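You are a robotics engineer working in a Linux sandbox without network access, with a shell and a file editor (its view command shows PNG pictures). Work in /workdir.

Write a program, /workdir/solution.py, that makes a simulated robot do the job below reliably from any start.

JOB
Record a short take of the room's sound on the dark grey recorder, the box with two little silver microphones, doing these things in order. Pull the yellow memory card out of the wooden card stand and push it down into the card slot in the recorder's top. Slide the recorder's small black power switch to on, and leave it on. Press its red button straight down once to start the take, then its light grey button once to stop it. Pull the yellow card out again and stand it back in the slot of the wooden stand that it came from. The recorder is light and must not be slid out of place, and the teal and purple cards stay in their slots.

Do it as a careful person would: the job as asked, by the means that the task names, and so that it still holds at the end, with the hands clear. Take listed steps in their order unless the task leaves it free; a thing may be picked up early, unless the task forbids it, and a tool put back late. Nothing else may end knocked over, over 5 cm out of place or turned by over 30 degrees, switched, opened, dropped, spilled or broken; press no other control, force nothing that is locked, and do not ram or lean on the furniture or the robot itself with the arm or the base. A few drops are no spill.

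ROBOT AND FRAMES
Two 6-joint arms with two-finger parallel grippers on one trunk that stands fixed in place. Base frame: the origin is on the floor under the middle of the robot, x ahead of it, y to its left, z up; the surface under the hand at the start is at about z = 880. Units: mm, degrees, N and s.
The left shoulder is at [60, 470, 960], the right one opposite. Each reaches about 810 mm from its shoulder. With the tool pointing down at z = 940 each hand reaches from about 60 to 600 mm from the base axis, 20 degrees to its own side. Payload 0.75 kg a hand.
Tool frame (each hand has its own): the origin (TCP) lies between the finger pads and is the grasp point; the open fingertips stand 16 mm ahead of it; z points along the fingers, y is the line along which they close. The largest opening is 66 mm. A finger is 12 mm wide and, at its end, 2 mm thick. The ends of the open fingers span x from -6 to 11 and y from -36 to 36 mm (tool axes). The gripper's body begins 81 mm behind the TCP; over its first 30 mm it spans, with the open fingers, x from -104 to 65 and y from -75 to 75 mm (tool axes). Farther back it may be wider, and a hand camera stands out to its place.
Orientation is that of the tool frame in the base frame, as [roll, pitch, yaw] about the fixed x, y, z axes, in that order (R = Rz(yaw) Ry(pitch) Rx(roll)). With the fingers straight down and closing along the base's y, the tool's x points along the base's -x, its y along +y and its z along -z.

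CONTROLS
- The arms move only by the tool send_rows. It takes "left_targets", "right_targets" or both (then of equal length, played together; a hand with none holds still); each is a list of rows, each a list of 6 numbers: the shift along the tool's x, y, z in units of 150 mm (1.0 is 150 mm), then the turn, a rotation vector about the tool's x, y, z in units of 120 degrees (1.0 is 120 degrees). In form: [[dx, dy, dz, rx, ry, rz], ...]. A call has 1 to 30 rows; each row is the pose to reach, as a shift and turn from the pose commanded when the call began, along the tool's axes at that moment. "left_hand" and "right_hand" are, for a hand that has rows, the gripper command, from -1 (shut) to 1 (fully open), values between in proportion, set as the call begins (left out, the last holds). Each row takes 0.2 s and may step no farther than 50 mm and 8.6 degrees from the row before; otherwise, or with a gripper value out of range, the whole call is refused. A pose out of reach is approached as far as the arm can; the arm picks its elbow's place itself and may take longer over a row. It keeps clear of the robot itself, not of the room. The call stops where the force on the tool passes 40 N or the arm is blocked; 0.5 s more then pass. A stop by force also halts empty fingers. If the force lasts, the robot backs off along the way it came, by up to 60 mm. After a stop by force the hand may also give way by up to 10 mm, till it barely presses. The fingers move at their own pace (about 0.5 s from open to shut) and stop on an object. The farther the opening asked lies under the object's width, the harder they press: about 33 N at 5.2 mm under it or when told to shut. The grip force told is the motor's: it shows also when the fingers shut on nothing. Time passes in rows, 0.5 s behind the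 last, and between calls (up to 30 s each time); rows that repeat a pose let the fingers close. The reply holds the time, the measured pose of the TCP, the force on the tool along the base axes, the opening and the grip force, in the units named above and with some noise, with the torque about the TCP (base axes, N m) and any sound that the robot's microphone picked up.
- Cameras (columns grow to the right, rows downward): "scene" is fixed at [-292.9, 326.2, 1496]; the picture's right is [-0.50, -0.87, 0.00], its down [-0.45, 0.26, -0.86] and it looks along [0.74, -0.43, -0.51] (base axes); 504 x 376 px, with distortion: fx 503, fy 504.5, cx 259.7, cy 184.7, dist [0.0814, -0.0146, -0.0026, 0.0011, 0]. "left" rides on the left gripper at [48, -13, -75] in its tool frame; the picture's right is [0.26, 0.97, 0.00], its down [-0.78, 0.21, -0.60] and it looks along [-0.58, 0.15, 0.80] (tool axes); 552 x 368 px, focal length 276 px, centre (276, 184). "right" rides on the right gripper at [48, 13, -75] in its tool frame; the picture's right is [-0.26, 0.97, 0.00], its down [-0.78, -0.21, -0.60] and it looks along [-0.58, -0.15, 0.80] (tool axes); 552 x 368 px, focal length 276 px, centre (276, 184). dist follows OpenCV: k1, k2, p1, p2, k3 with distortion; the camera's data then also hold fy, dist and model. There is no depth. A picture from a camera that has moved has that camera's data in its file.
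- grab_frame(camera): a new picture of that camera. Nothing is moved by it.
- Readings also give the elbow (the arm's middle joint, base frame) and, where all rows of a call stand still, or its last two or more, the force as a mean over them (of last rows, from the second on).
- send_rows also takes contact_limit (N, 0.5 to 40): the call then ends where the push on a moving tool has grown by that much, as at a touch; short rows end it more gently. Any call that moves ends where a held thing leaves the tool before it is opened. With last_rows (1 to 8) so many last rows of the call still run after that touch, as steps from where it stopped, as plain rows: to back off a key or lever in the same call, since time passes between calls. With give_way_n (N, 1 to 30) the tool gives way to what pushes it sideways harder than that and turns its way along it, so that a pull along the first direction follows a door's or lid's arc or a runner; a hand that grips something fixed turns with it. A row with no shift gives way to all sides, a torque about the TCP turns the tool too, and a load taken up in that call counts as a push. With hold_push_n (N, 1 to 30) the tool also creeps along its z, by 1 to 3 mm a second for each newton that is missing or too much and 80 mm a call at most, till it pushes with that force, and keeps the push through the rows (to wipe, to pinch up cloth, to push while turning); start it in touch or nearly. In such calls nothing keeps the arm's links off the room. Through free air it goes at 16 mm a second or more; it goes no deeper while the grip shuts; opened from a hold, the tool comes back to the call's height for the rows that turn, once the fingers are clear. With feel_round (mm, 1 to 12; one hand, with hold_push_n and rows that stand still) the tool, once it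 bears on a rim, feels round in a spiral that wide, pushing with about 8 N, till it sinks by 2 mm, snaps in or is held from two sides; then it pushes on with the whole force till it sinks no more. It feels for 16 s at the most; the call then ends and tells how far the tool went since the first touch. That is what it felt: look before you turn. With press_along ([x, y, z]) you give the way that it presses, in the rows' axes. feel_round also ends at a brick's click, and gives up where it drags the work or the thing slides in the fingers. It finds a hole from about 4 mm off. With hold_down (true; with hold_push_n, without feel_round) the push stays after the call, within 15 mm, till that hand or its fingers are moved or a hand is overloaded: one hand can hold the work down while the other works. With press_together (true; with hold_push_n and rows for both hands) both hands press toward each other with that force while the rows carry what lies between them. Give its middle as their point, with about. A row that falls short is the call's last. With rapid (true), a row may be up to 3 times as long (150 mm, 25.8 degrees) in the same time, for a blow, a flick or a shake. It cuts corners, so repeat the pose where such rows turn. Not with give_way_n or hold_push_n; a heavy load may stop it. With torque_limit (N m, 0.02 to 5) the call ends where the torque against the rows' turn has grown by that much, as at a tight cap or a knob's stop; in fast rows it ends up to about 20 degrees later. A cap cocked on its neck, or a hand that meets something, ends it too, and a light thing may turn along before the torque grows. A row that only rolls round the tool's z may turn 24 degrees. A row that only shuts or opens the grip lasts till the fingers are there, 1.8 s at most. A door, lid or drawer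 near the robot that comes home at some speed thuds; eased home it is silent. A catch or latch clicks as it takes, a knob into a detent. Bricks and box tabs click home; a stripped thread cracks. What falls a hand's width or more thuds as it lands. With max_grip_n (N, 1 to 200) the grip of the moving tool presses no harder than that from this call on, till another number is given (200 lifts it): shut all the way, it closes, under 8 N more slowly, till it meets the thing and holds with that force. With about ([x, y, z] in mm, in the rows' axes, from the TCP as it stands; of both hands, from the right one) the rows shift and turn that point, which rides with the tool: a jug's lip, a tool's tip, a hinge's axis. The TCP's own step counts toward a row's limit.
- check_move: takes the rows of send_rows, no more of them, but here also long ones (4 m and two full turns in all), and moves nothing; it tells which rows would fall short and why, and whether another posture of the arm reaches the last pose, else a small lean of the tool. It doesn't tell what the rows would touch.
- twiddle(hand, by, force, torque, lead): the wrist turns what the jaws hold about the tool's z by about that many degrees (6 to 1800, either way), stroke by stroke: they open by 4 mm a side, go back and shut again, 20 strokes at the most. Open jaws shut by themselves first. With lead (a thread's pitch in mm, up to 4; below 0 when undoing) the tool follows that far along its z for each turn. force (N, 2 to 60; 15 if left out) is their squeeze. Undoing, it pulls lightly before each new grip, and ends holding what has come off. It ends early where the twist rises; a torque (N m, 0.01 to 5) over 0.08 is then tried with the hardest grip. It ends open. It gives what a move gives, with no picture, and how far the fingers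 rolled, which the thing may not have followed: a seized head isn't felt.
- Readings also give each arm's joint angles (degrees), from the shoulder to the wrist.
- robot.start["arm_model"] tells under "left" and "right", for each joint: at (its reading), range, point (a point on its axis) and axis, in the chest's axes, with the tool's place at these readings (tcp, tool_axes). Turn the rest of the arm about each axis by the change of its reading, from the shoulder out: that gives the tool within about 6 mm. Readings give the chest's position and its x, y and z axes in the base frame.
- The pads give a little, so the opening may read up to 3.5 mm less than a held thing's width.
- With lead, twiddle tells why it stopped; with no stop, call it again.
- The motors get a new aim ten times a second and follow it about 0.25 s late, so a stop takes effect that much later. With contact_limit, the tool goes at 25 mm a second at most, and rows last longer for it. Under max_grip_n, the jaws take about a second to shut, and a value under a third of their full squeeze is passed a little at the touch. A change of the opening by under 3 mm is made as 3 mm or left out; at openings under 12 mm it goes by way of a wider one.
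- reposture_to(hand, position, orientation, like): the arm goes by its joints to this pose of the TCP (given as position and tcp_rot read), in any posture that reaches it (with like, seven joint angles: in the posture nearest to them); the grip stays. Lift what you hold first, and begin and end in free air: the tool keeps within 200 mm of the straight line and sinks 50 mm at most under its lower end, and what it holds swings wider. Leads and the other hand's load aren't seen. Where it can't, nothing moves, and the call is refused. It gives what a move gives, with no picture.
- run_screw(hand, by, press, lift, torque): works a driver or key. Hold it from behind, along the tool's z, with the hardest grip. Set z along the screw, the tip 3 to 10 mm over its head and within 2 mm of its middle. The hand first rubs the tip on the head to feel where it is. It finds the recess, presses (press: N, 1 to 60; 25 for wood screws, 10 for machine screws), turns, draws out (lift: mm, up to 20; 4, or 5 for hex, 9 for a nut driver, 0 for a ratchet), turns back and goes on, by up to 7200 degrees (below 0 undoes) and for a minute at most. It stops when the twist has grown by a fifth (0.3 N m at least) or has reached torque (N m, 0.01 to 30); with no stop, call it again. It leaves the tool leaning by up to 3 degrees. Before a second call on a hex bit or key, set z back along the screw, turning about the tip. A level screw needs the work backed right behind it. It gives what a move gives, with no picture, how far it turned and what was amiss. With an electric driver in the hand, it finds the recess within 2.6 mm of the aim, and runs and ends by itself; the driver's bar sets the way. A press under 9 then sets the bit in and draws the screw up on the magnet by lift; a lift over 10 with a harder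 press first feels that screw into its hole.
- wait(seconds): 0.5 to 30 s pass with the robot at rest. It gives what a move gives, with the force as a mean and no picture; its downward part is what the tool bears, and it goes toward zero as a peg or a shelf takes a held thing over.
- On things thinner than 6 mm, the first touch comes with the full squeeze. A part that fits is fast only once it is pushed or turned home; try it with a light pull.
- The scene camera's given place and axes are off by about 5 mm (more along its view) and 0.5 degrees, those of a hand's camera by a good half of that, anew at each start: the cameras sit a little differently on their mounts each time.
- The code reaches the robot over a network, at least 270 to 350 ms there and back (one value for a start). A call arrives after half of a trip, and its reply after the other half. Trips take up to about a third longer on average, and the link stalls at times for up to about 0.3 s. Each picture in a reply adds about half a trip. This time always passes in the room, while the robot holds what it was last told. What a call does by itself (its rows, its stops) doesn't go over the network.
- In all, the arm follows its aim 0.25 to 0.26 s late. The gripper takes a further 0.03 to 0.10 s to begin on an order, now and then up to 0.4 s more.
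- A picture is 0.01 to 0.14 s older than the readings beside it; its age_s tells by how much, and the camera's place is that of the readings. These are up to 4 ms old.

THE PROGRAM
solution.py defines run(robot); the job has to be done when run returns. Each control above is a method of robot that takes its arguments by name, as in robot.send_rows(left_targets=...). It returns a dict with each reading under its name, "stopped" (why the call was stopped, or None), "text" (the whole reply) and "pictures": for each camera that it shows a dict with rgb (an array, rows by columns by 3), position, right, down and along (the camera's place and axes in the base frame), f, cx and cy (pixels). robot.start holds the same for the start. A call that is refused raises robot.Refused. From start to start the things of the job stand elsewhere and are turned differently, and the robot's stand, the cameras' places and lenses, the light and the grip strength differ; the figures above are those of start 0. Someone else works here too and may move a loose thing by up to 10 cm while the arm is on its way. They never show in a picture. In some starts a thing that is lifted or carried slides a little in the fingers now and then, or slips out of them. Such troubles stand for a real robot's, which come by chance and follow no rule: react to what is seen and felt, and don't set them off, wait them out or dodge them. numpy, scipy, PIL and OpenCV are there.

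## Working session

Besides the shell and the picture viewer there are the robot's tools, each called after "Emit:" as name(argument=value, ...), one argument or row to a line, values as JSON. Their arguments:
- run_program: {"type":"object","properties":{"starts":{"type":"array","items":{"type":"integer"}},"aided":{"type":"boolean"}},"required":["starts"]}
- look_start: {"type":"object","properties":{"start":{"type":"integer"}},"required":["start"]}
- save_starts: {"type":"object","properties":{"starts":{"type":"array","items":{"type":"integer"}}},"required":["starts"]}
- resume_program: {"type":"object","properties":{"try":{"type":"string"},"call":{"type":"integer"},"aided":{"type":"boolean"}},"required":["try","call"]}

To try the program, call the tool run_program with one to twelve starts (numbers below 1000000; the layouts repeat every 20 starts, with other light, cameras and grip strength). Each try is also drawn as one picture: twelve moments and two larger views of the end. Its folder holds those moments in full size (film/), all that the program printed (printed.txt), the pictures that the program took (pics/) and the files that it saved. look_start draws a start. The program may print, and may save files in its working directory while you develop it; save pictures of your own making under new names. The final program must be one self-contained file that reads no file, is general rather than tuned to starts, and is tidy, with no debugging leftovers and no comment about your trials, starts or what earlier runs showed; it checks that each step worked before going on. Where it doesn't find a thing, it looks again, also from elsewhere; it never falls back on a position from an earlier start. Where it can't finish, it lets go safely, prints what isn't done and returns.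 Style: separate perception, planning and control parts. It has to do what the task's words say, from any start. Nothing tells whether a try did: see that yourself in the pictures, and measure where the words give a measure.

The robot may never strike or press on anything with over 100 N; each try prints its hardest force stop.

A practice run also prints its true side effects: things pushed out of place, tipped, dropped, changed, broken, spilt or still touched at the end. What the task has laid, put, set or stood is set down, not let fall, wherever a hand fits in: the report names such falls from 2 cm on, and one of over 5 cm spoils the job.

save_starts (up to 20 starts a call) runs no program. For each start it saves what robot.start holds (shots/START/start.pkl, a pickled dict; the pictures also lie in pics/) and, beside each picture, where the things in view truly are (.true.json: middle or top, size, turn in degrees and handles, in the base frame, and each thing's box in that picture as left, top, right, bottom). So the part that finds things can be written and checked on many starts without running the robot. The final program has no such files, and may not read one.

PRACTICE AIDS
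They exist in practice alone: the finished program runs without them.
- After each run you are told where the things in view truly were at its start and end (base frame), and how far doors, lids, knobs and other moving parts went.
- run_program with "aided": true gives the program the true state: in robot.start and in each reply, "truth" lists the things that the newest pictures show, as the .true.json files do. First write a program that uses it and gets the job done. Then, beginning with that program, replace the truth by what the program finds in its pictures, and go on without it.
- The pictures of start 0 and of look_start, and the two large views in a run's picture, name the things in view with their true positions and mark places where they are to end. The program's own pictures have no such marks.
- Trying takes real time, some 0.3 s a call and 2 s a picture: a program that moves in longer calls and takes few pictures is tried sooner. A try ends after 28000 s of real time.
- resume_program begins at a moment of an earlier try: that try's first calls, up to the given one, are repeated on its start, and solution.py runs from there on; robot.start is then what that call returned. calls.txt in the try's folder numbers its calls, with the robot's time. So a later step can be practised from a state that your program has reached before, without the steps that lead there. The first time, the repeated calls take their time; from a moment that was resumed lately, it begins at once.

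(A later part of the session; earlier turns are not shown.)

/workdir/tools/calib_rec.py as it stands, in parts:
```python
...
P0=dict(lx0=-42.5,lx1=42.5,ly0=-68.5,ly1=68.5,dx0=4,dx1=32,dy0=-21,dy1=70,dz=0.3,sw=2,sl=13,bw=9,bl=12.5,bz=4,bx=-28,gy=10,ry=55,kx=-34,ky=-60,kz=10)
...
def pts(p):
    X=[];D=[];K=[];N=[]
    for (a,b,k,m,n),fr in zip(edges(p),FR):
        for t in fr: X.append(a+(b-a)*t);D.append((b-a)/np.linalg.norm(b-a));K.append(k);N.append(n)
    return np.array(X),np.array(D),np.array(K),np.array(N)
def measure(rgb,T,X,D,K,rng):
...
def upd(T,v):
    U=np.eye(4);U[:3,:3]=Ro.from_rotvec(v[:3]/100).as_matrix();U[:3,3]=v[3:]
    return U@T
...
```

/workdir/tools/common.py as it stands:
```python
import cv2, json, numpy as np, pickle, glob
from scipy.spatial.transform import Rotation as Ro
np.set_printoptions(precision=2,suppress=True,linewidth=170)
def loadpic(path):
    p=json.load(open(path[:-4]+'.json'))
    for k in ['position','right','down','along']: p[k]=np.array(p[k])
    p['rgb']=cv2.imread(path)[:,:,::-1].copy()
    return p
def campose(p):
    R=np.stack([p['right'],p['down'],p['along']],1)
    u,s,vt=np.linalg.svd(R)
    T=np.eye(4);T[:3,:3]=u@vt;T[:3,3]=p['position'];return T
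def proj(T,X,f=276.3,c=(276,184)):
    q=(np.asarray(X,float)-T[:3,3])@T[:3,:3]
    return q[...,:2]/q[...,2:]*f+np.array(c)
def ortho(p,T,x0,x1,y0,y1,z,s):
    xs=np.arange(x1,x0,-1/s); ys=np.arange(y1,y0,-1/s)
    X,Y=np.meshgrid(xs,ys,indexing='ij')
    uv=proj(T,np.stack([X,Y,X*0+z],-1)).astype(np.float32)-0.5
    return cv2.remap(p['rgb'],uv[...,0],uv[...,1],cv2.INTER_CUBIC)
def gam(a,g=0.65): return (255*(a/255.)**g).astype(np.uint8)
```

```bash
cd /workdir; cat > tools/kin.py <<'E'
import numpy as np
from scipy.spatial.transform import Rotation as Ro
class Kin:
    def __init__(s,m,chest):
        k=[0,1,3,4,5,6]
        s.at=np.array(m['at'])[k]; s.pt=np.array(m['point'])[k]+chest; s.ax=np.array(m['axis'])[k]; s.ax/=np.linalg.norm(s.ax,axis=1)[:,None]
        s.p0=np.array(m['tcp'])+chest; u,_,v=np.linalg.svd(np.array(m['tool_axes']).T); s.R0=u@v
    def fk(s,q):
        R=np.eye(3);t=np.zeros(3);A=[];B=[]
        for a,p,d in zip(s.ax,s.pt,np.radians(q-s.at)):
            A.append(R@a);B.append(R@p+t)
            Q=Ro.from_rotvec(a*d).as_matrix(); t=t+R@(p-Q@p); R=R@Q
        p=R@s.p0+t;A=np.array(A);B=np.array(B)
        J=np.vstack([np.cross(A,p-B).T*np.pi/180,A.T])
        return p,R@s.R0,J
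    def ik(s,p,R,q):
        q=np.array(q,float)
        for _ in range(20):
            a,b,J=s.fk(q); e=np.r_[p-a,Ro.from_matrix(R@b.T).as_rotvec(degrees=True)]
            q+=np.linalg.solve(J,e)
            if np.abs(e).max()<1e-4: break
        return q
E
python3 - <<'E'
import sys; sys.path.insert(0,'tools')
from common import *
from kin import Kin
log,am,st=pickle.load(open('runs/003_start0/log.pkl','rb'))
K=Kin(am['left'],np.array(st['chest position']))
for i,e in enumerate(log):
    r=e['r'];q=np.array(r['left_joint angles'])[[0,1,3,4,5,6]]
    p=np.array(r['left_position']);R=Ro.from_euler('xyz',r['left_tcp_rot'],degrees=True).as_matrix()
    qc=K.ik(e['P'],e['R'],q); qm=K.ik(p,R,q)
    if i==0: print(K.fk(q)[0]-p, qm-q); print(K.fk(q)[2])
    if i<80 or i%2: print(i,'%.1f'%r['clock'],e.get('wait',''),e['P']-[459,175,1000],p-[459,175,1000],'e',qc-qm, np.round(r['left_wrist_force']).astype(int))
E
```

```text
[-0.52 -0.26  0.13] [-0.04  0.04 -0.05 -0.06 -0.02  0.03]
[[-5.17  1.14 -2.11 -2.06 -2.79  0.  ]
 [-6.92 -0.85  1.57 -2.76  2.08  0.  ]
 [-0.   -8.64 -5.17  0.01 -0.   -0.  ]
 [ 0.    0.6   0.6  -0.79  0.6   0.  ]
 [ 0.    0.8   0.8   0.59  0.8   0.  ]
 [-1.    0.   -0.   -0.16 -0.    1.  ]]
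0 3.3  [ 0.  0. 40.] [-2.1 -0.7 41.5] e [-0.21  0.29 -0.2  -0.   -0.09  0.19] [-21  16 -11]
1 5.6 1 [ 0.  0. 40.] [-1.2 -1.2 41.1] e [-0.19  0.02  0.18  0.   -0.2  -0.09] [-19  14  -9]
2 9.5 3 [ 0.  0. 40.] [-0.8 -1.3 41.3] e [-0.18 -0.1   0.42  0.   -0.32 -0.08] [-15  10  -7]
3 10.7  [0. 0. 0.] [ 0.8 -2.5  1.6] e [-0.17 -0.86  1.73 -0.02 -1.23 -0.17] [10 -7  7]
4 13.0 1 [0. 0. 0.] [ 0.8 -2.4  0.6] e [-0.17 -0.96  1.71  0.   -1.25 -0.17] [ 8 -5  6]
5 14.8 1 [0. 0. 0.] [ 0.7 -2.3  0.3] e [-0.17 -0.92  1.59  0.   -1.17 -0.17] [ 6 -4  4]
6 18.7 3 [0. 0. 0.] [ 0.3 -2.2 -0.2] e [-0.22 -0.88  1.41  0.08 -1.1  -0.22] [ 4 -2  3]
7 29.5 10 [0. 0. 0.] [ 0.3 -2.  -1.1] e [-0.17 -0.91  1.3   0.02 -1.03 -0.18] [1 0 2]
8 30.6  [0. 0. 0.] [ 0.3 -2.  -1.1] e [-0.17 -0.91  1.3   0.02 -1.03 -0.18] [ 0 -1  1]
9 32.1  [0. 0. 0.] [ 0.3 -2.  -1.2] e [-0.17 -0.91  1.28  0.02 -1.01 -0.18] [1 0 0]
10 35.2  [0. 0. 0.] [ 0.3 -2.  -1.2] e [-0.17 -0.91  1.28  0.02 -1.01 -0.18] [0 0 0]
11 36.2  [0. 0. 3.] [ 0.  -1.7 -1.1] e [-0.17 -0.91  0.73  0.04 -0.6  -0.18] [-14  10  -8]
12 37.2  [0. 0. 6.] [-0.2 -1.4  0.6] e [-0.14 -0.88  0.43 -0.02 -0.41 -0.14] [-13  10  -9]
13 38.3  [0. 0. 9.] [-0.2 -1.7  2.9] e [-0.2  -0.97  0.44  0.06 -0.39 -0.2 ] [-14   9  -9]
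14 39.3  [ 0.  0. 12.] [ 0.3 -1.8  8.6] e [-0.16 -0.87  0.79  0.02 -0.56 -0.16] [-15  11 -10]
15 40.8  [ 0.  0. 15.] [ 0.3 -1.5 10.9] e [-0.13 -0.81  0.55  0.02 -0.39 -0.13] [-16  11 -10]
16 41.8  [ 0.  0. 18.] [ 0.5 -1.2 14.1] e [-0.09 -0.8   0.59  0.02 -0.42 -0.09] [-16  12 -10]
17 42.8  [ 0.  0. 21.] [ 0.  -1.3 16.6] e [-0.13 -0.7   0.32  0.02 -0.26 -0.13] [-9  5 -7]
18 44.0  [ 0.  0. 24.] [-0.3 -0.8 18.2] e [-0.11 -0.64 -0.04  0.04 -0.09 -0.11] [-14   9 -10]
19 45.5  [ 0.  0. 21.] [-0.2 -1.  18.7] e [-0.15 -0.71  0.74  0.1  -0.73 -0.24] [-12   8  -7]
20 46.5  [ 0.  0. 18.] [ 0.8 -1.5 17.3] e [-0.11 -0.78  1.16  0.06 -0.8  -0.2 ] [10 -8  7]
21 47.5  [ 0.  0. 15.] [ 1.  -1.5 13.8] e [-0.1  -0.81  1.11  0.06 -0.72 -0.19] [11 -8  8]
22 48.5  [ 0.  0. 12.] [ 1.1 -1.4 10.2] e [-0.06 -0.87  1.1   0.   -0.73 -0.16] [10 -9  8]
23 50.1  [0. 0. 9.] [ 1.  -1.5  7.3] e [-0.1  -0.92  1.19  0.08 -0.84 -0.2 ] [11 -8  8]
24 51.1  [0. 0. 6.] [ 1.2 -1.4  3.9] e [-0.08 -0.93  1.15  0.08 -0.77 -0.18] [11 -8  7]
25 52.2  [0. 0. 3.] [ 0.9 -1.2  0.4] e [-0.06 -0.91  1.    0.02 -0.74 -0.16] [ 11 -10   7]
26 53.2  [0. 0. 0.] [ 1.1 -1.2 -2.9] e [-0.08 -0.99  1.1   0.1  -0.8  -0.18] [12 -9  7]
27 54.7  [ 0.  0. -3.] [ 0.9 -1.1 -6.6] e [-0.08 -0.94  0.87  0.1  -0.63 -0.18] [12 -9  7]
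28 55.8  [ 0.  0. -6.] [ 0.6 -1.  -9.6] e [-0.07 -0.93  0.86  0.04 -0.71 -0.17] [ 13 -10   7]
29 56.8  [ 0.  0. -9.] [  0.5  -0.8 -13.1] e [-0.06 -0.89  0.69  0.04 -0.58 -0.16] [ 12 -10   6]
30 57.8  [ 0.  0. -6.] [  0.4  -0.8 -13.4] e [-0.07 -0.99  0.23  0.06 -0.16 -0.18] [ 0  0 -3]
31 58.9  [ 0.  0. -3.] [ -0.3  -0.4 -10.8] e [-0.09 -0.91  0.01  0.08 -0.16 -0.2 ] [-12   9  -8]
32 59.9  [0. 0. 0.] [-0.4 -0.2 -8.9] e [-0.06 -0.92 -0.19  0.03 -0.04 -0.16] [-11   8  -9]
33 61.4  [1.5 0.  0. ] [ 0.1 -0.4 -7.8] e [-0.16 -0.55 -0.57  0.06  0.21 -0.26] [-12  10  -9]
34 62.5  [3. 0. 0.] [ 1.5 -0.5 -4.4] e [-0.18 -0.24 -0.44  0.08  0.12 -0.28] [-15  10  -8]
35 63.7  [4.5 0.  0. ] [ 3.5 -0.3 -1. ] e [-0.11 -0.08 -0.06  0.04 -0.14 -0.21] [-18  14  -9]
36 64.8  [6. 0. 0.] [ 4.1 -0.9  1.3] e [-0.24  0.19 -0.07  0.08 -0.18 -0.34] [-20  14  -8]
37 66.4  [7.5 0.  0. ] [ 5.8 -0.6  1.9] e [-0.2   0.19  0.04  0.08 -0.29 -0.4 ] [-20  15  -8]
38 67.4  [9. 0. 0.] [ 7.9 -0.7  2.3] e [-0.14  0.1   0.27  0.   -0.37 -0.34] [-21  14  -9]
39 68.5  [10.5  0.   0. ] [ 9.3 -0.8  1.6] e [-0.19  0.06  0.2   0.08 -0.32 -0.28] [-22  14  -9]
40 69.5  [12.  0.  0.] [10.6 -1.2  0.9] e [-0.23  0.05  0.09  0.08 -0.2  -0.43] [-22  15  -9]
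41 71.0  [10.5  0.   0. ] [10.8 -1.2  1.2] e [-0.12 -0.32  0.77  0.08 -0.51 -0.32] [ 8 -5  7]
42 72.0  [9. 0. 0.] [ 9.8 -0.7 -1.2] e [-0.04 -0.65  0.86  0.07 -0.63 -0.24] [ 9 -7  7]
43 73.0  [7.5 0.  0. ] [ 8.6 -0.7 -3. ] e [-0.03 -0.82  0.8   0.09 -0.54 -0.12] [12 -8  8]
44 74.1  [6. 0. 0.] [ 7.6 -1.1 -4.1] e [-0.01 -1.17  1.18  0.05 -0.79 -0.12] [13 -9  6]
45 75.6  [4.5 0.  0. ] [ 6.9 -0.6 -6.2] e [ 0.1  -1.44  1.22  0.01 -0.78 -0.  ] [ 15 -11   6]
46 76.7  [3. 0. 0.] [ 5.6 -0.1 -9.2] e [ 0.14 -1.76  1.18  0.08 -0.84  0.03] [ 18 -12   6]
47 77.7  [1.5 0.  0. ] [  4.2   0.3 -12.5] e [ 0.19 -2.03  0.98  0.06 -0.74  0.07] [ 21 -14   6]
48 78.7  [0. 0. 0.] [  2.8   0.2 -15.8] e [ 0.19 -2.38  0.92  0.04 -0.69  0.07] [ 24 -16   6]
49 80.2  [-1.5  0.   0. ] [  1.2  -0.7 -15.8] e [ 0.08 -2.41  0.98  0.09 -0.63 -0.03] [ 22 -15   4]
50 81.2  [-3.  0.  0.] [ -0.7  -0.7 -15.6] e [ 0.06 -2.33  0.87  0.09 -0.6  -0.06] [ 23 -17   5]
51 82.3  [-4.5  0.   0. ] [ -1.9  -1.1 -15.2] e [ 0.05 -2.44  1.12  0.08 -0.74 -0.07] [ 23 -16   4]
52 83.3  [-3.  0.  0.] [ -2.2  -0.9 -14.9] e [-0.06 -2.06  0.55  0.08 -0.55 -0.18] [ 16 -10   2]
53 84.3  [-1.5  0.   0. ] [ -2.4  -0.8 -14.5] e [-0.16 -1.59 -0.15  0.06 -0.18 -0.28] [-2  1 -5]
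54 85.5  [0. 0. 0.] [ -0.8  -1.6 -12.3] e [-0.24 -1.41 -0.02  0.08 -0.13 -0.35] [-9  6 -7]
55 87.1  [0.  1.5 0. ] [  0.7  -0.4 -11.1] e [-0.16 -1.63  0.57  0.07 -0.37 -0.26] [ 2 -2 -2]
56 88.1  [0. 3. 0.] [  1.2   0.4 -10.7] e [-0.18 -1.71  0.78  0.05 -0.35 -0.29] [-1 -1 -4]
57 89.2  [0.  4.5 0. ] [  1.8   1.1 -10.8] e [-0.22 -1.94  1.14  0.05 -0.48 -0.32] [ 16 -11   3]
58 90.2  [0. 6. 0.] [  2.4   2.4 -10.8] e [-0.2  -2.08  1.38  0.06 -0.58 -0.3 ] [ 17 -13   4]
59 91.7  [0.  7.5 0. ] [  1.9   4.5 -13.3] e [-0.18 -2.33  1.29  0.07 -0.75 -0.29] [ 21 -16   5]
60 92.7  [0. 9. 0.] [  1.3   6.9 -14.3] e [-0.12 -2.27  0.99  0.04 -0.72 -0.24] [ 23 -15   5]
61 93.8  [ 0.  10.5  0. ] [  1.3   8.7 -14.3] e [-0.11 -2.34  1.1   0.06 -0.9  -0.23] [ 22 -16   6]
62 94.8  [ 0. 12.  0.] [  0.8   9.7 -14.4] e [-0.19 -2.31  1.02  0.07 -0.85 -0.31] [ 23 -16   5]
63 96.3  [ 0.  10.5  0. ] [  0.8   9.9 -14.2] e [-0.05 -2.    0.56  0.12 -0.62 -0.17] [ 7 -5 -3]
64 97.4  [0. 9. 0.] [  0.9   9.8 -13.4] e [ 0.12 -1.77  0.34  0.04 -0.57  0.  ] [ 3 -2 -5]
65 98.4  [0.  7.5 0. ] [  0.6   9.1 -13. ] e [ 0.15 -1.53  0.02  0.1  -0.41  0.04] [-5  5 -7]
66 99.5  [0. 6. 0.] [  0.1   7.3 -11.6] e [ 0.1  -1.35 -0.    0.07 -0.43 -0.01] [-6  6 -9]
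67 101.0  [0.  4.5 0. ] [ -0.5   5.9 -10.9] e [ 0.06 -1.03 -0.39  0.1  -0.14 -0.05] [-8  6 -8]
68 102.0  [0. 3. 0.] [-0.5  4.  -9.5] e [ 0.04 -0.84 -0.43  0.05 -0.01 -0.07] [-9  8 -8]
69 103.1  [0.  1.5 0. ] [-0.6  2.3 -7.2] e [-0.   -0.66 -0.29  0.09 -0.11 -0.11] [-11   9  -8]
70 104.1  [0. 0. 0.] [ 0.5  1.2 -3.7] e [ 0.11 -0.39 -0.06  0.08 -0.11  0.01] [-14  12  -9]
71 105.6  [ 0.  -1.5  0. ] [ 0.4 -0.7 -1. ] e [ 0.08 -0.2   0.14  0.04 -0.22 -0.01] [-17  13  -8]
72 106.6  [ 0. -3.  0.] [ 0.4 -1.  -0.2] e [ 0.17  0.05 -0.11  0.1  -0.13  0.07] [-18  14  -7]
73 107.7  [ 0.  -4.5  0. ] [ 1.1 -3.1  0.9] e [ 0.17 -0.07  0.29  0.08 -0.28  0.07] [-20  16  -9]
74 108.7  [ 0. -3.  0.] [ 1.1 -3.3  1. ] e [ 0.05 -0.27  0.65  0.   -0.37 -0.05] [-8  7 -2]
75 109.7  [ 0.  -1.5  0. ] [ 0.8 -3.2  0.1] e [-0.11 -0.54  0.91  0.02 -0.51 -0.21] [ 9 -7  6]
76 110.7  [0. 0. 0.] [ 1.6 -1.8 -0.1] e [-0.1  -0.76  1.25  0.1  -0.68 -0.2 ] [ 7 -5  6]
77 112.3  [0. 0. 0.] [ 2.4 -0.3 -0.4] e [ 0.15 -0.4   0.6  -0.02 -0.05  0.05] [-4  3 -2]
78 113.3  [0. 0. 0.] [ 0.5  0.6 -0.4] e [ 0.17 -0.1   0.09 -0.2  -0.09  0.06] [-17  13  -8]
79 114.3  [0. 0. 0.] [0.4 1.4 1.2] e [ 0.28  0.21 -0.12 -0.3   0.01  0.16] [-20  14  -9]
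81 116.3  [0. 0. 0.] [-0.1  1.1  0.9] e [ 0.1   0.31 -0.35 -0.02  0.18  0.1 ] [-20  15  -9]
83 118.8  [0. 0. 0.] [ 0.3 -1.4 -1. ] e [-0.18 -0.5   0.64  0.18 -0.41 -0.16] [ 9 -8  7]
85 120.9  [0. 0. 0.] [ 1.2 -2.3 -3.2] e [-0.26 -1.22  1.42  0.32 -0.94 -0.15] [11 -9  7]
87 123.0  [0. 0. 0.] [  1.6  -1.5 -13. ] e [-0.05 -1.94  0.74  0.04 -0.44 -0.05] [ 21 -15   6]
89 125.0  [0. 0. 0.] [  1.7  -2.4 -15. ] e [-0.09 -2.34  1.02 -0.04 -0.61 -0.17] [ 23 -18   5]
91 127.6  [0. 0. 0.] [  2.4  -0.2 -14.5] e [ 0.32 -1.61 -0.1  -0.44  0.42  0.24] [ 6 -3 -4]
93 129.7  [0. 0. 0.] [ 0.3  1.7 -7.8] e [ 0.11 -0.76 -0.24  0.17 -0.12  0.01] [-11  10  -8]
95 131.9  [0. 0. 0.] [-1.1 -1.1  1.4] e [-0.12  0.03  0.21 -0.15 -0.26 -0.33] [-16  10  -6]
97 134.0  [0. 0. 0.] [-1.1  0.1  1. ] e [-0.07  0.45 -0.56  0.02  0.34 -0.36] [-21  15  -9]
99 136.6  [0. 0. 0.] [2. 0. 1.] e [ 0.25 -0.8   1.52 -0.29 -1.13  0.11] [ 7 -5  6]
101 138.6  [0. 0. 0.] [  2.3  -0.4 -11. ] e [ 0.27 -1.67  0.67 -0.36 -0.34  0.05] [ 19 -14   6]
103 140.7  [0. 0. 0.] [  3.3  -0.2 -15.1] e [ 0.31 -2.56  1.37 -0.25 -0.99  0.09] [ 23 -16   5]
105 142.8  [0. 0. 0.] [  2.6  -0.6 -15.5] e [ 0.26 -2.41  1.05 -0.34 -0.75  0.16] [ 23 -16   6]
107 145.3  [0. 0. 0.] [  0.1  -1.3 -11.6] e [-0.1  -1.25 -0.14 -0.04  0.17 -0.21] [-8  6 -9]
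109 147.4  [0. 0. 0.] [ 0.7 -1.  -5.2] e [-0.08 -0.76  0.26  0.08 -0.06  0.12] [-9  7 -6]
111 149.5  [0. 0. 0.] [ 0.5 -1.  -5. ] e [-0.08 -0.72  0.23  0.06 -0.08  0.02] [-4  2 -2]
113 151.6  [0. 0. 0.] [ 0.3 -1.5 -4.9] e [-0.08 -0.76  0.33 -0.09 -0.14  0.31] [-2  0 -1]
115 154.1  [0. 0. 0.] [ 0.7 -0.9 -5.1] e [-0.06 -0.74  0.26  0.06 -0.08 -0.56] [ 7 -6  3]
117 156.2  [0. 0. 0.] [ 0.2 -1.4 -5.3] e [-0.09 -0.73  0.2  -0.06 -0.05 -0.09] [ 4 -4  2]
119 158.2  [0. 0. 0.] [ 0.4 -1.  -5.2] e [-0.08 -0.76  0.27  0.03 -0.15 -0.28] [-11   9  -7]
121 160.3  [0. 0. 0.] [-0.1 -1.7 -5. ] e [-0.12 -0.67  0.15 -0.12 -0.01 -0.22] [-3  1 -2]
123 162.9  [0. 0. 0.] [ 0.3 -1.4 -4.8] e [-0.11 -0.68  0.22  0.01 -0.03 -0.11] [ 2 -1  0]
```

```bash
cd /workdir; cat > tools/plot.py <<'E'
import numpy as np, cv2
def panel(series,w=420,h=300,title='',line=True):
    im=np.full((h,w,3),255,np.uint8)
    xs=np.concatenate([s[0] for s in series]);ys=np.concatenate([s[1] for s in series])
    x0,x1,y0,y1=xs.min(),xs.max()+1e-9,ys.min(),ys.max()+1e-9
    f=lambda x,y:(int(45+(x-x0)/(x1-x0)*(w-55)),int(h-20-(y-y0)/(y1-y0)*(h-40)))
    for t in np.linspace(0,1,5):
        y=y0+t*(y1-y0);x=x0+t*(x1-x0)
        cv2.line(im,f(x0,y),f(x1,y),(225,)*3);cv2.putText(im,'%.2f'%y,(0,f(x0,y)[1]),0,0.35,(0,0,0))
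        cv2.line(im,f(x,y0),f(x,y1),(225,)*3);cv2.putText(im,'%.2f'%x,(f(x,y0)[0]-20,h-5),0,0.35,(0,0,0))
    for (x,y),c in zip(series,[(200,0,0),(0,0,220),(0,150,0),(0,150,200),(150,0,150),(0,0,0)]*5):
        P=[f(a,b) for a,b in zip(x,y)]
        if line:
            for a,b in zip(P,P[1:]): cv2.line(im,a,b,c,1,cv2.LINE_AA)
        for a in P: cv2.circle(im,a,2,c,-1)
    cv2.putText(im,title,(50,12),0,0.45,(0,0,0));return im
def grid(ims,n):
    ims=list(ims)
    while len(ims)%n: ims.append(ims[0]*0)
    return np.vstack([np.hstack(ims[i:i+n]) for i in range(0,len(ims),n)])
E
python3 - <<'E'
import sys; sys.path.insert(0,'tools')
from common import *
from kin import Kin
from plot import *
log,am,st=pickle.load(open('runs/003_start0/log.pkl','rb'))
K=Kin(am['left'],np.array(st['chest position']))
E=[];Tq=[];Q=[];C=[]
for i,e in enumerate(log):
    r=e['r'];q=np.array(r['left_joint angles'])[[0,1,3,4,5,6]]
    p=np.array(r['left_position']);R=Ro.from_euler('xyz',r['left_tcp_rot'],degrees=True).as_matrix()
    qc=K.ik(e['P'],e['R'],q); qm=K.ik(p,R,q); J=K.fk(q)[2]
    tau=J[:3].T@np.array(r['left_wrist_force'])*180/np.pi/1000+J[3:].T@np.array(r['left_moment'])
    E.append(qc-qm);Tq.append(tau);Q.append(qm);C.append(qc)
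E,Tq,Q,C=map(np.array,(E,Tq,Q,C));n=np.arange(len(E))
ims=[]
for j in [0,1,2,4]:
    ims+=[panel([(E[:,j],Tq[:,j])],title=f'tau vs e {j}'),panel([(n[1:],C[1:,j]),(n[1:],Q[1:,j])],w=420,title='cmd,meas') if 0 else panel([(C[3:,j],Q[3:,j])],title='q vs cmd'),panel([(n[3:],C[3:,j]),(n[3:],Q[3:,j])],w=840,title='cmd(blue),meas')]
cv2.imwrite('pics/a.png',np.vstack([np.hstack(ims[i:i+3]) for i in range(0,12,3)]))
E
```

```text
(no output)
```

View /workdir/pics/a.png

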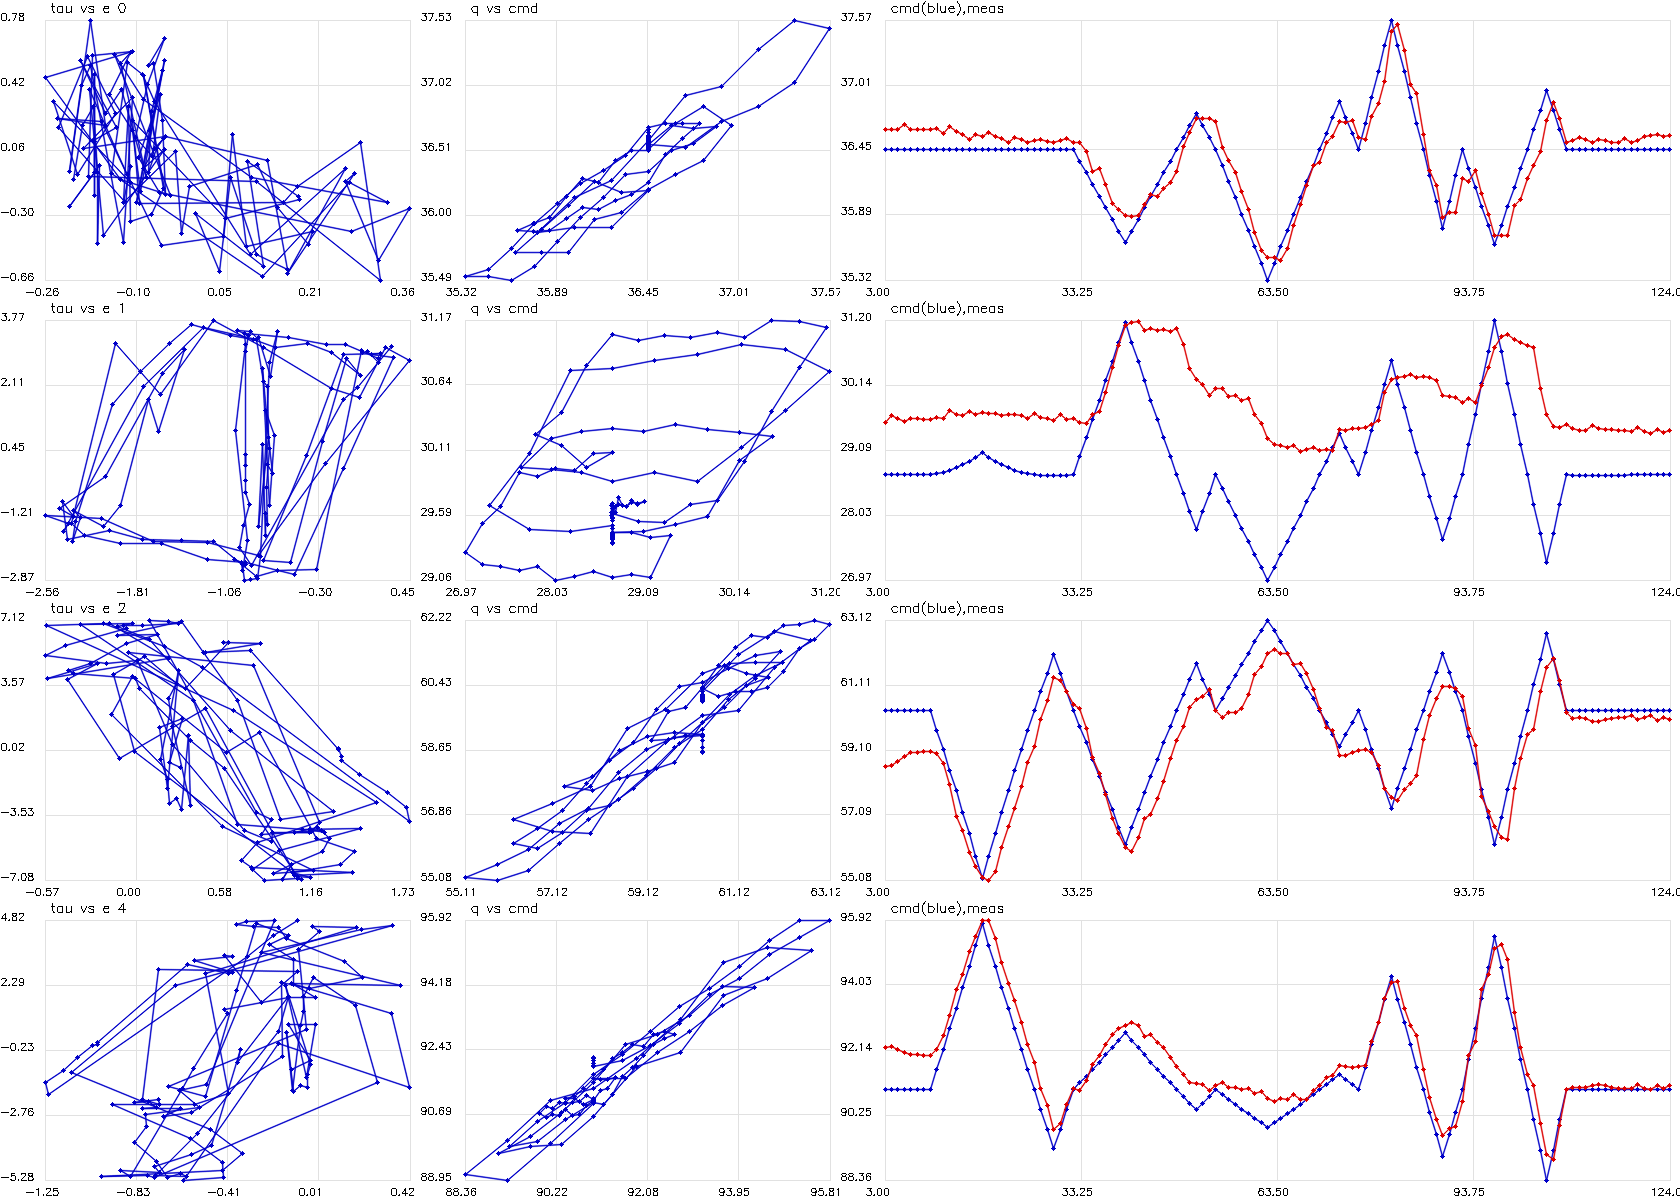

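```bash
cd /workdir; cat > tools/fit0.py <<'E'
import sys; sys.path.insert(0,'tools')
from calib_rec import *
PP=dict(P0);PP.update(lx0=-41.5,lx1=41.5,ly0=-70,ly1=70,dx0=6,dx1=34,dy0=-22,dy1=72,dz=0,sw=1.92,sl=12.92,bl=13,bz=3,kz=9)
X,D,KK,N=pts(PP); k=N!='knob'; X,D,KK=X[k],D[k],KK[k]
def fit(p,U):
    for rng in [6,4,3,2,2]:
        m,n,ok=measure(p['rgb'],U,X,D,KK,rng)
        f=lambda v:np.r_[((proj(upd(U,v),X[ok])-m[ok])*n[ok]).sum(1),v*0.02]
        U=upd(U,least_squares(f,np.zeros(6),loss='cauchy',f_scale=rng/6,max_nfev=8).x)
    return U,(np.abs(((proj(U,X)-m)*n).sum(1))[ok]<0.6).sum()
E
python3 - <<'E'
import sys; sys.path.insert(0,'tools')
from fit0 import *
from kin import Kin
log,am,st=pickle.load(open('runs/003_start0/log.pkl','rb'))
for i,e in enumerate(log):
    if 'pic' not in e: continue
    p=e['pic'];T0=campose(p);T0[:3,3]-=[444,230,918]
    U=T0.copy();U[:3,3]+=[-4.2,-7.1,-1.6];U[:3,:3]=Ro.from_rotvec([1.1,-1.8,-2.4],degrees=True).as_matrix()@U[:3,:3]
    U,sc=fit(p,U)
    tcp=np.array(e['r']['left_position'])-[444,230,918]
    loc=np.linalg.inv(T0)@np.r_[tcp+[0,0,-30],1]
    print(i,sc,(U@loc-T0@loc)[:3],Ro.from_matrix(U[:3,:3]@T0[:3,:3].T).as_rotvec(degrees=True),np.round(e['r']['left_wrist_force']))
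E
cat > solution.py <<'E'
import numpy as np, pickle, sys
sys.path.insert(0,'/workdir/tools')
from scipy.spatial.transform import Rotation as Ro
E
cat tools/kin.py >> solution.py; cat >> solution.py <<'E'
def pose(r):
    return np.array(r['left_position']), Ro.from_euler('xyz',r['left_tcp_rot'],degrees=True).as_matrix()
def down(yaw,):
    return Ro.from_euler('xyz',[180,0,180+yaw],degrees=True).as_matrix()
def run(robot):
    r=robot.start
    T={t['name']:t for t in r['truth']}
    K=Kin(r['arm_model']['left'],np.array(r['chest position']))
    P,R=pose(r)
    log=[]
    def keep(r): return {k:v for k,v in r.items() if k not in('truth','pictures')}
    def go(p,Rn,hand=None,step=25,pic=False,hold=0,**kw):
        nonlocal P,R
        p=np.array(p,float)
        d=R.T@(p-P); w=Ro.from_matrix(R.T@Rn).as_rotvec(degrees=True)
        n=int(max(np.linalg.norm(d)/step,np.linalg.norm(w)/7,0))+1
        rows=[list(d*k/n/150)+list(w*k/n/120) for k in range(1,n+1)]
        rows+=[rows[-1]]*hold
        if hand is not None: kw['left_hand']=hand
        r=robot.send_rows(left_targets=rows,**kw)
        P,R=p,Rn
        e=dict(P=P,R=R,r=keep(r))
        if pic: e['pic']=robot.grab_frame(camera='left')['pictures']['left']
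        log.append(e)
        return r
    rec=np.array(T["recorder's card slot"]['top'])
    b=np.array([rec[0]-10,rec[1],1020.]); D=down(90)
    r=go(b,D,pic=True)
    q0=K.ik(P,R,np.array(r['left_joint angles'])[[0,1,3,4,5,6]])
    for j,st,n in [(1,0.3,10),(2,0.25,10),(4,0.2,10),(0,0.08,8),(3,0.15,6),(5,0.3,5)]:
        e=np.eye(6)[j]*st
        for k in list(range(1,n+1))+list(range(n-1,-n-1,-1))+list(range(-n+1,1)):
            go(*K.fk(q0+e*k)[:2],pic=abs(k)==n)
    pickle.dump((log,robot.start['arm_model'],keep(robot.start)),open('log.pkl','wb'))
E
```

```text
0 327 [ 1.09 -4.96 -1.39] [ 1.27 -1.71 -2.09] [-21.  16. -11.]
3 326 [ 1.2  -4.8  -1.15] [ 1.16 -1.84 -2.3 ] [10. -7.  7.]
8 326 [ 1.02 -4.7  -1.18] [ 1.16 -1.87 -2.33] [ 0. -1.  1.]
14 325 [ 0.98 -4.61 -0.89] [ 1.12 -1.93 -2.27] [-15.  11. -10.]
18 327 [ 0.87 -4.94 -1.37] [ 1.19 -1.87 -2.2 ] [-14.   9. -10.]
22 326 [ 1.19 -4.89 -1.1 ] [ 1.19 -1.89 -2.26] [10. -9.  8.]
26 331 [ 1.15 -4.83 -1.09] [ 1.16 -1.85 -2.32] [12. -9.  7.]
32 333 [ 1.14 -4.77 -1.02] [ 1.13 -1.9  -2.37] [-11.   8.  -9.]
36 325 [ 1.09 -4.62 -1.14] [ 1.17 -1.86 -2.31] [-20.  14.  -8.]
40 317 [ 1.05 -4.79 -0.94] [ 1.19 -1.84 -2.29] [-22.  15.  -9.]
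44 319 [ 1.22 -4.77 -1.16] [ 1.17 -1.86 -2.31] [13. -9.  6.]
48 322 [ 1.05 -4.81 -1.03] [ 1.13 -1.87 -2.37] [ 24. -16.   6.]
54 330 [ 1.41 -4.86 -0.96] [ 1.13 -1.88 -2.36] [-9.  6. -7.]
58 319 [ 1.24 -4.45 -0.84] [ 1.14 -1.87 -2.38] [ 17. -13.   4.]
62 319 [ 1.23 -4.48 -0.96] [ 1.13 -1.87 -2.41] [ 23. -16.   5.]
66 323 [ 1.34 -4.73 -1.03] [ 1.15 -1.88 -2.39] [-6.  6. -9.]
70 329 [ 1.17 -4.69 -1.1 ] [ 1.16 -1.82 -2.35] [-14.  12.  -9.]
76 323 [ 1.03 -4.65 -1.08] [ 1.16 -1.86 -2.32] [ 7. -5.  6.]
81 332 [ 1.11 -4.91 -0.84] [ 1.13 -1.77 -2.33] [-20.  15.  -9.]
89 321 [ 1.38 -4.69 -1.1 ] [ 1.1  -1.91 -2.38] [ 23. -18.   5.]
97 324 [ 1.1  -4.66 -1.62] [ 1.08 -1.88 -2.26] [-21.  15.  -9.]
105 321 [ 1.49 -4.77 -0.84] [ 1.18 -1.88 -2.42] [ 23. -16.   6.]
113 330 [ 1.38 -4.53 -0.92] [ 1.17 -1.84 -2.36] [-2.  0. -1.]
121 325 [ 1.15 -4.56 -0.97] [ 1.14 -1.83 -2.34] [-3.  1. -2.]
```

Emit:
run_program(
  starts=[0],
  aided=true,
)

```text
start 0: the program ran to its end; ended at 215 s after 210 calls; force stops 0; side effects: none; picture: runs/004_start0/film.png
truly, at the start (base frame, mm): memory card middle [424.0, 95.0, 902.0], turned -90.0 degrees; recorder's card slot top [469.0, 175.0, 906.0], turned -90.0 degrees; recorder power switch middle [410.0, 170.0, 923.0], slid to 0.0 (shut 0.0, open 12.0); recorder's red button middle [416.0, 285.0, 920.0], slid to -0.0 (shut 0.0, open 2.0); recorder's grey button middle [416.0, 240.0, 920.0], slid to -0.0 (shut 0.0, open 2.0); card stand's left slot top [424.0, 95.0, 886.0], turned -90.0 degrees; aux channel fader middle [315.0, -458.0, 939.0], slid to -0.0 (shut 0.0, open 56.0); effects channel fader middle [317.0, -489.0, 939.0], slid to -0.0 (shut 0.0, open 56.0); computer channel fader middle [314.0, -427.0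, 939.0], slid to -0.0 (shut 0.0, open 56.0); keys channel fader middle [313.0, -396.0, 939.0], slid to -0.0 (shut 0.0, open 56.0); main fader middle [319.0, -550.0, 939.0], slid to -0.0 (shut 0.0, open 56.0); aux pan knob middle [408.0, -454.0, 951.0], turned to 135.0 degrees (shut 0.0, open 270.0); effects pan knob middle [410.0, -485.0, 951.0], turned to 135.0 degrees (shut 0.0, open 270.0); guitar channel fader middle [311.0, -365.0, 939.0], slid to -0.0 (shut 0.0, open 56.0); computer pan knob middle [407.0, -423.0, 951.0], turned to 135.0 degrees (shut 0.0, open 270.0); keys pan knob middle [406.0, -392.0, 951.0], turned to 135.0 degrees (shut 0.0, open 270.0)
truly, at the end (base frame, mm): memory card middle [424.0, 95.0, 902.0], turned -90.0 degrees; recorder's card slot top [469.0, 175.0, 906.0], turned -90.0 degrees; recorder power switch middle [410.0, 170.0, 923.0], slid to 0.0 (shut 0.0, open 12.0); recorder's red button middle [416.0, 285.0, 920.0], slid to -0.0 (shut 0.0, open 2.0); recorder's grey button middle [416.0, 240.0, 920.0], slid to -0.0 (shut 0.0, open 2.0); card stand's left slot top [424.0, 95.0, 886.0], turned -90.0 degrees; aux channel fader middle [315.0, -458.0, 939.0], slid to -0.0 (shut 0.0, open 56.0); effects channel fader middle [317.0, -489.0, 939.0], slid to -0.0 (shut 0.0, open 56.0); computer channel fader middle [314.0, -427.0, 939.0], slid to -0.0 (shut 0.0, open 56.0); keys channel fader middle [313.0, -396.0, 939.0], slid to -0.0 (shut 0.0, open 56.0); main fader middle [319.0, -550.0, 939.0], slid to -0.0 (shut 0.0, open 56.0); desk recorder middle [468.0, 230.0, 899.0], turned -90.0 degrees; aux pan knob middle [408.0, -454.0, 951.0], turned to 135.0 degrees (shut 0.0, open 270.0); effects pan knob middle [410.0, -485.0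, 951.0], turned to 135.0 degrees (shut 0.0, open 270.0); guitar channel fader middle [311.0, -365.0, 939.0], slid to -0.0 (shut 0.0, open 56.0); computer pan knob middle [407.0, -423.0, 951.0], turned to 135.0 degrees (shut 0.0, open 270.0)
truly, parts that move: recorder power switch slides from 0 (shut) to 12 (open) mm: 0 at the start, 0 to 0 on the way, 0 at the end; recorder's red button slides from 0 (shut) to 2 (open) mm: -0 at the start, -0 to -0 on the way, -0 at the end; recorder's grey button slides from 0 (shut) to 2 (open) mm: -0 at the start, -0 to -0 on the way, -0 at the end; aux channel fader slides from 0 (shut) to 56 (open) mm: -0 at the start, -0 to -0 on the way, -0 at the end; effects channel fader slides from 0 (shut) to 56 (open) mm: -0 at the start, -0 to -0 on the way, -0 at the end; computer channel fader slides from 0 (shut) to 56 (open) mm: -0 at the start, -0 to -0 on the way, -0 at the end; keys channel fader slides from 0 (shut) to 56 (open) mm: -0 at the start, -0 to -0 on the way, -0 at the end; main fader slides from 0 (shut) to 56 (open) mm: -0 at the start, -0 to -0 on the way, -0 at the end
```

```bash
cd /workdir; python3 - <<'E'
import sys; sys.path.insert(0,'tools')
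from common import *
from kin import Kin
from plot import *
log,am,st=pickle.load(open('runs/004_start0/log.pkl','rb'))
K=Kin(am['left'],np.array(st['chest position']))
Q=[];C=[];F=[]
for i,e in enumerate(log):
    r=e['r'];q=np.array(r['left_joint angles'])[[0,1,3,4,5,6]]
    p=np.array(r['left_position']);R=Ro.from_euler('xyz',r['left_tcp_rot'],degrees=True).as_matrix()
    qc=K.ik(e['P'],e['R'],q); Q.append(q);C.append(qc)
Q,C=map(np.array,(Q,C));n=np.arange(len(Q))
cv2.imwrite('pics/a.png',np.vstack([panel([(n,C[:,j]),(n,Q[:,j])],w=1400,h=190,title=f'joint {j} cmd(blue),meas') for j in range(6)]))
E
```

```text
(no output)
```

View /workdir/pics/a.png

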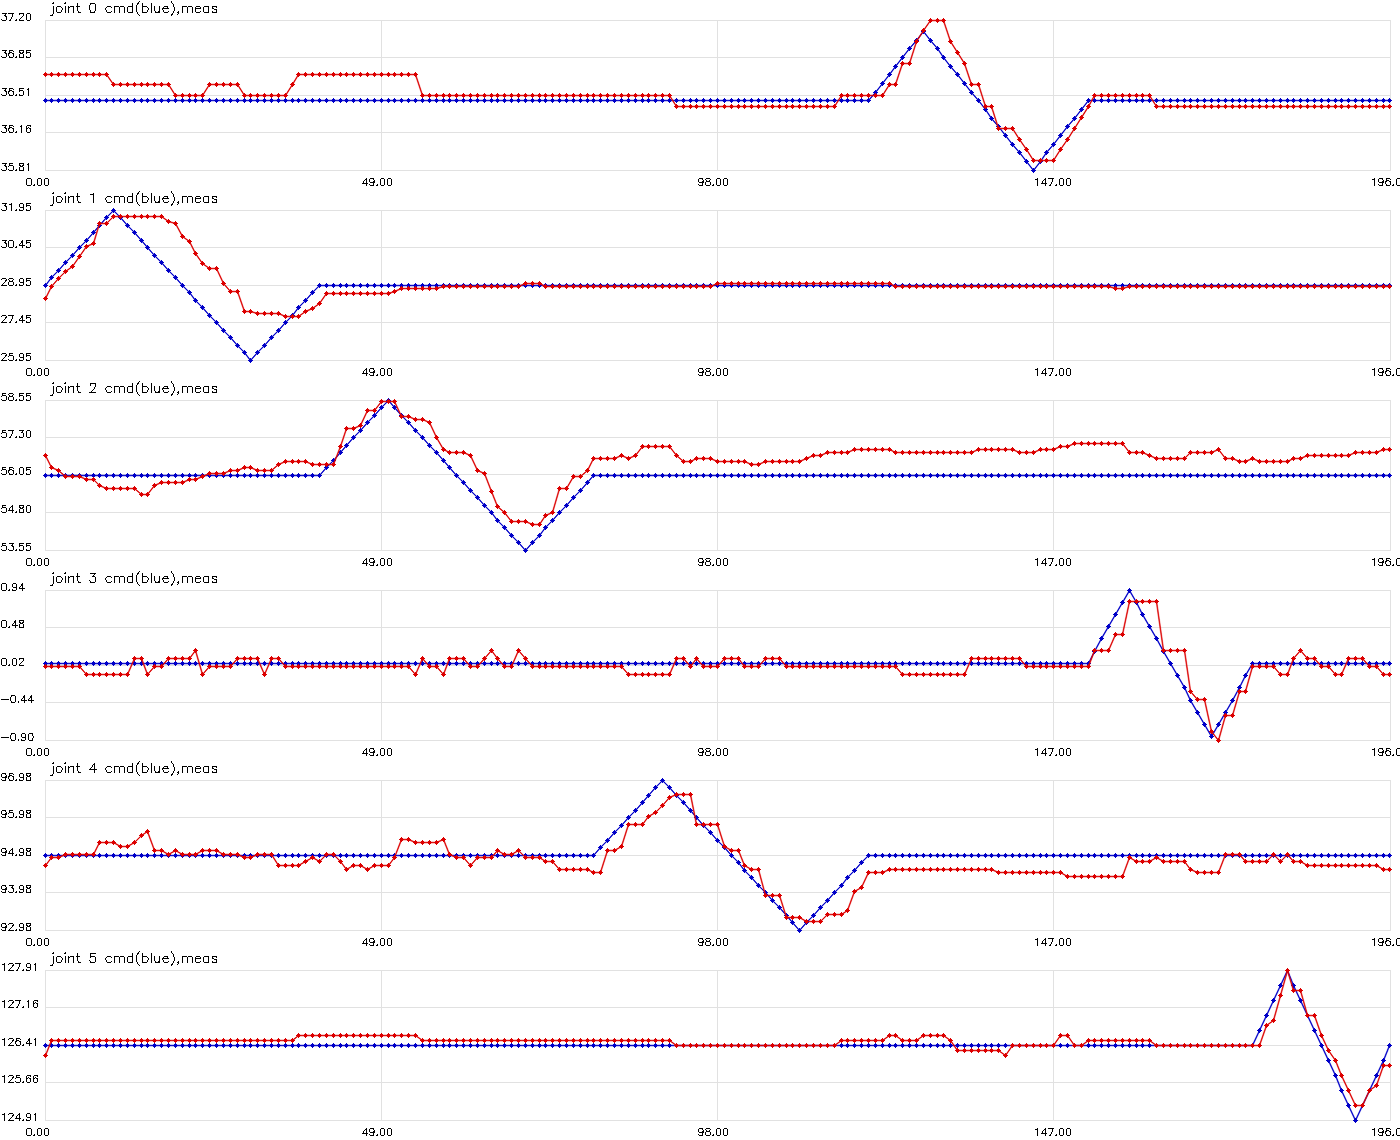

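```bash
cd /workdir
python3 - <<'E'
import sys; sys.path.insert(0,'tools')
from common import *
def ray(p,uv):
    K=np.array([[p['f'],0,p['cx']],[0,p.get('fy',p['f']),p['cy']],[0,0,1]])
    n=cv2.undistortPoints(np.array([[uv]],float),K,np.array(p.get('dist',[0]*5),float))[0,0]
    d=n[0]*p['right']+n[1]*p['down']+p['along'];return p['position'],d/np.linalg.norm(d)
S={i:pickle.load(open(f'shots/{i}/start.pkl','rb')) for i in range(20)}
off={};card={}
for i in range(20):
    for c in ['scene','right','left']:
        for t in json.load(open(f'shots/{i}/pics/000_{c}.true.json'))['things']:
            if t['name']=='main fader': off[i]=np.array(t['centre'])-[319,-550,939]
            if t['name']=="card stand's left slot": card[i]=np.array(t['top'])
for i in range(20): print(i,off.get(i),card[i]-off.get(i,np.nan), np.array(S[i]['left_position'])-off.get(i,np.nan))
def tri(obs):
    A=np.zeros((3,3));b=np.zeros(3);L=[]
    for i,uv in obs.items():
        if i not in off: continue
        o,d=ray(S[i]['pictures']['scene'],(uv[0]%504,uv[1]%376));o=o-off[i];M=np.eye(3)-np.outer(d,d);A+=M;b+=M@o;L.append((M,o))
    x=np.linalg.solve(A,b);return x,[round(np.linalg.norm(M@(x-o))) for M,o in L]
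print('cap',tri({0:(322,122),2:(1310,122),7:(1755,645),13:(737,125),17:(792,503),16:(300,484),10:(1470,902)}))
print('boom elbow low',tri({0:(276,107),2:(1293,148),3:(1770,160),6:(1322,527),8:(375,905),10:(1424,887),17:(826,522),7:(1720,555),16:(294,508)}))
print('boom elbow top',tri({3:(1613,55),6:(1103,382),17:(624,603),13:(810,283),11:(1664,755)}))
print('boom foot',tri({3:(1608,238),6:(1124,590),10:(1181,945),19:(1594,580),1:(790,80),7:(1850,560)}))
print('lamp head',tri({0:(312,36),2:(1272,29),6:(1352,449),13:(631,98),17:(712,440),7:(1912,665),10:(1500,800) if 0 else (1500,800)} if 0 else {0:(312,36),2:(1272,29),6:(1352,449),13:(631,98),17:(712,440),7:(1912,665)}))
print('lamp base',tri({0:(242,187),2:(1230,160),4:(134,475),13:(680,218),7:(1875,725)}))
E
```

```text
0 [0. 0. 0.] [424.  95. 886.] [ 318.   272.4 1093.6]
1 [  0. -50.   0.] [443.  95. 886.] [ 360.5  344.  1092.6]
2 None [nan nan nan] [nan nan nan]
3 None [nan nan nan] [nan nan nan]
4 [ 50. -50.   0.] [426.  95. 886.] [ 260.8  330.4 1166.8]
5 [ 50. -50.   0.] [309.  95. 886.] [ 233.7  262.7 1129.6]
6 None [nan nan nan] [nan nan nan]
7 [ 50. -50.   0.] [493.  95. 886.] [ 344.1  381.7 1092.9]
8 None [nan nan nan] [nan nan nan]
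9 None [nan nan nan] [nan nan nan]
10 None [nan nan nan] [nan nan nan]
11 None [nan nan nan] [nan nan nan]
12 [ 50. -50.   0.] [402.  95. 886.] [ 296.   284.7 1092.7]
13 None [nan nan nan] [nan nan nan]
14 [0. 0. 0.] [370. 159. 886.] [ 359.5  418.1 1093.8]
15 None [nan nan nan] [nan nan nan]
16 [ 50. -50.   0.] [434.  95. 886.] [ 357.1  400.8 1092.8]
17 None [nan nan nan] [nan nan nan]
18 None [nan nan nan] [nan nan nan]
19 None [nan nan nan] [nan nan nan]
cap (array([ 361.28, -170.36, 1137.85]), [4, 2, 2])
boom elbow low (array([ 299.05,  -35.38, 1214.  ]), [5, 3, 3])Traceback (most recent call last):
  File "<stdin>", line 23, in <module>
  File "<stdin>", line 20, in tri
    r = gufunc(a, b, signature=signature)
    raise LinAlgError("Singular matrix")
numpy.linalg.LinAlgError: Singular matrix
```

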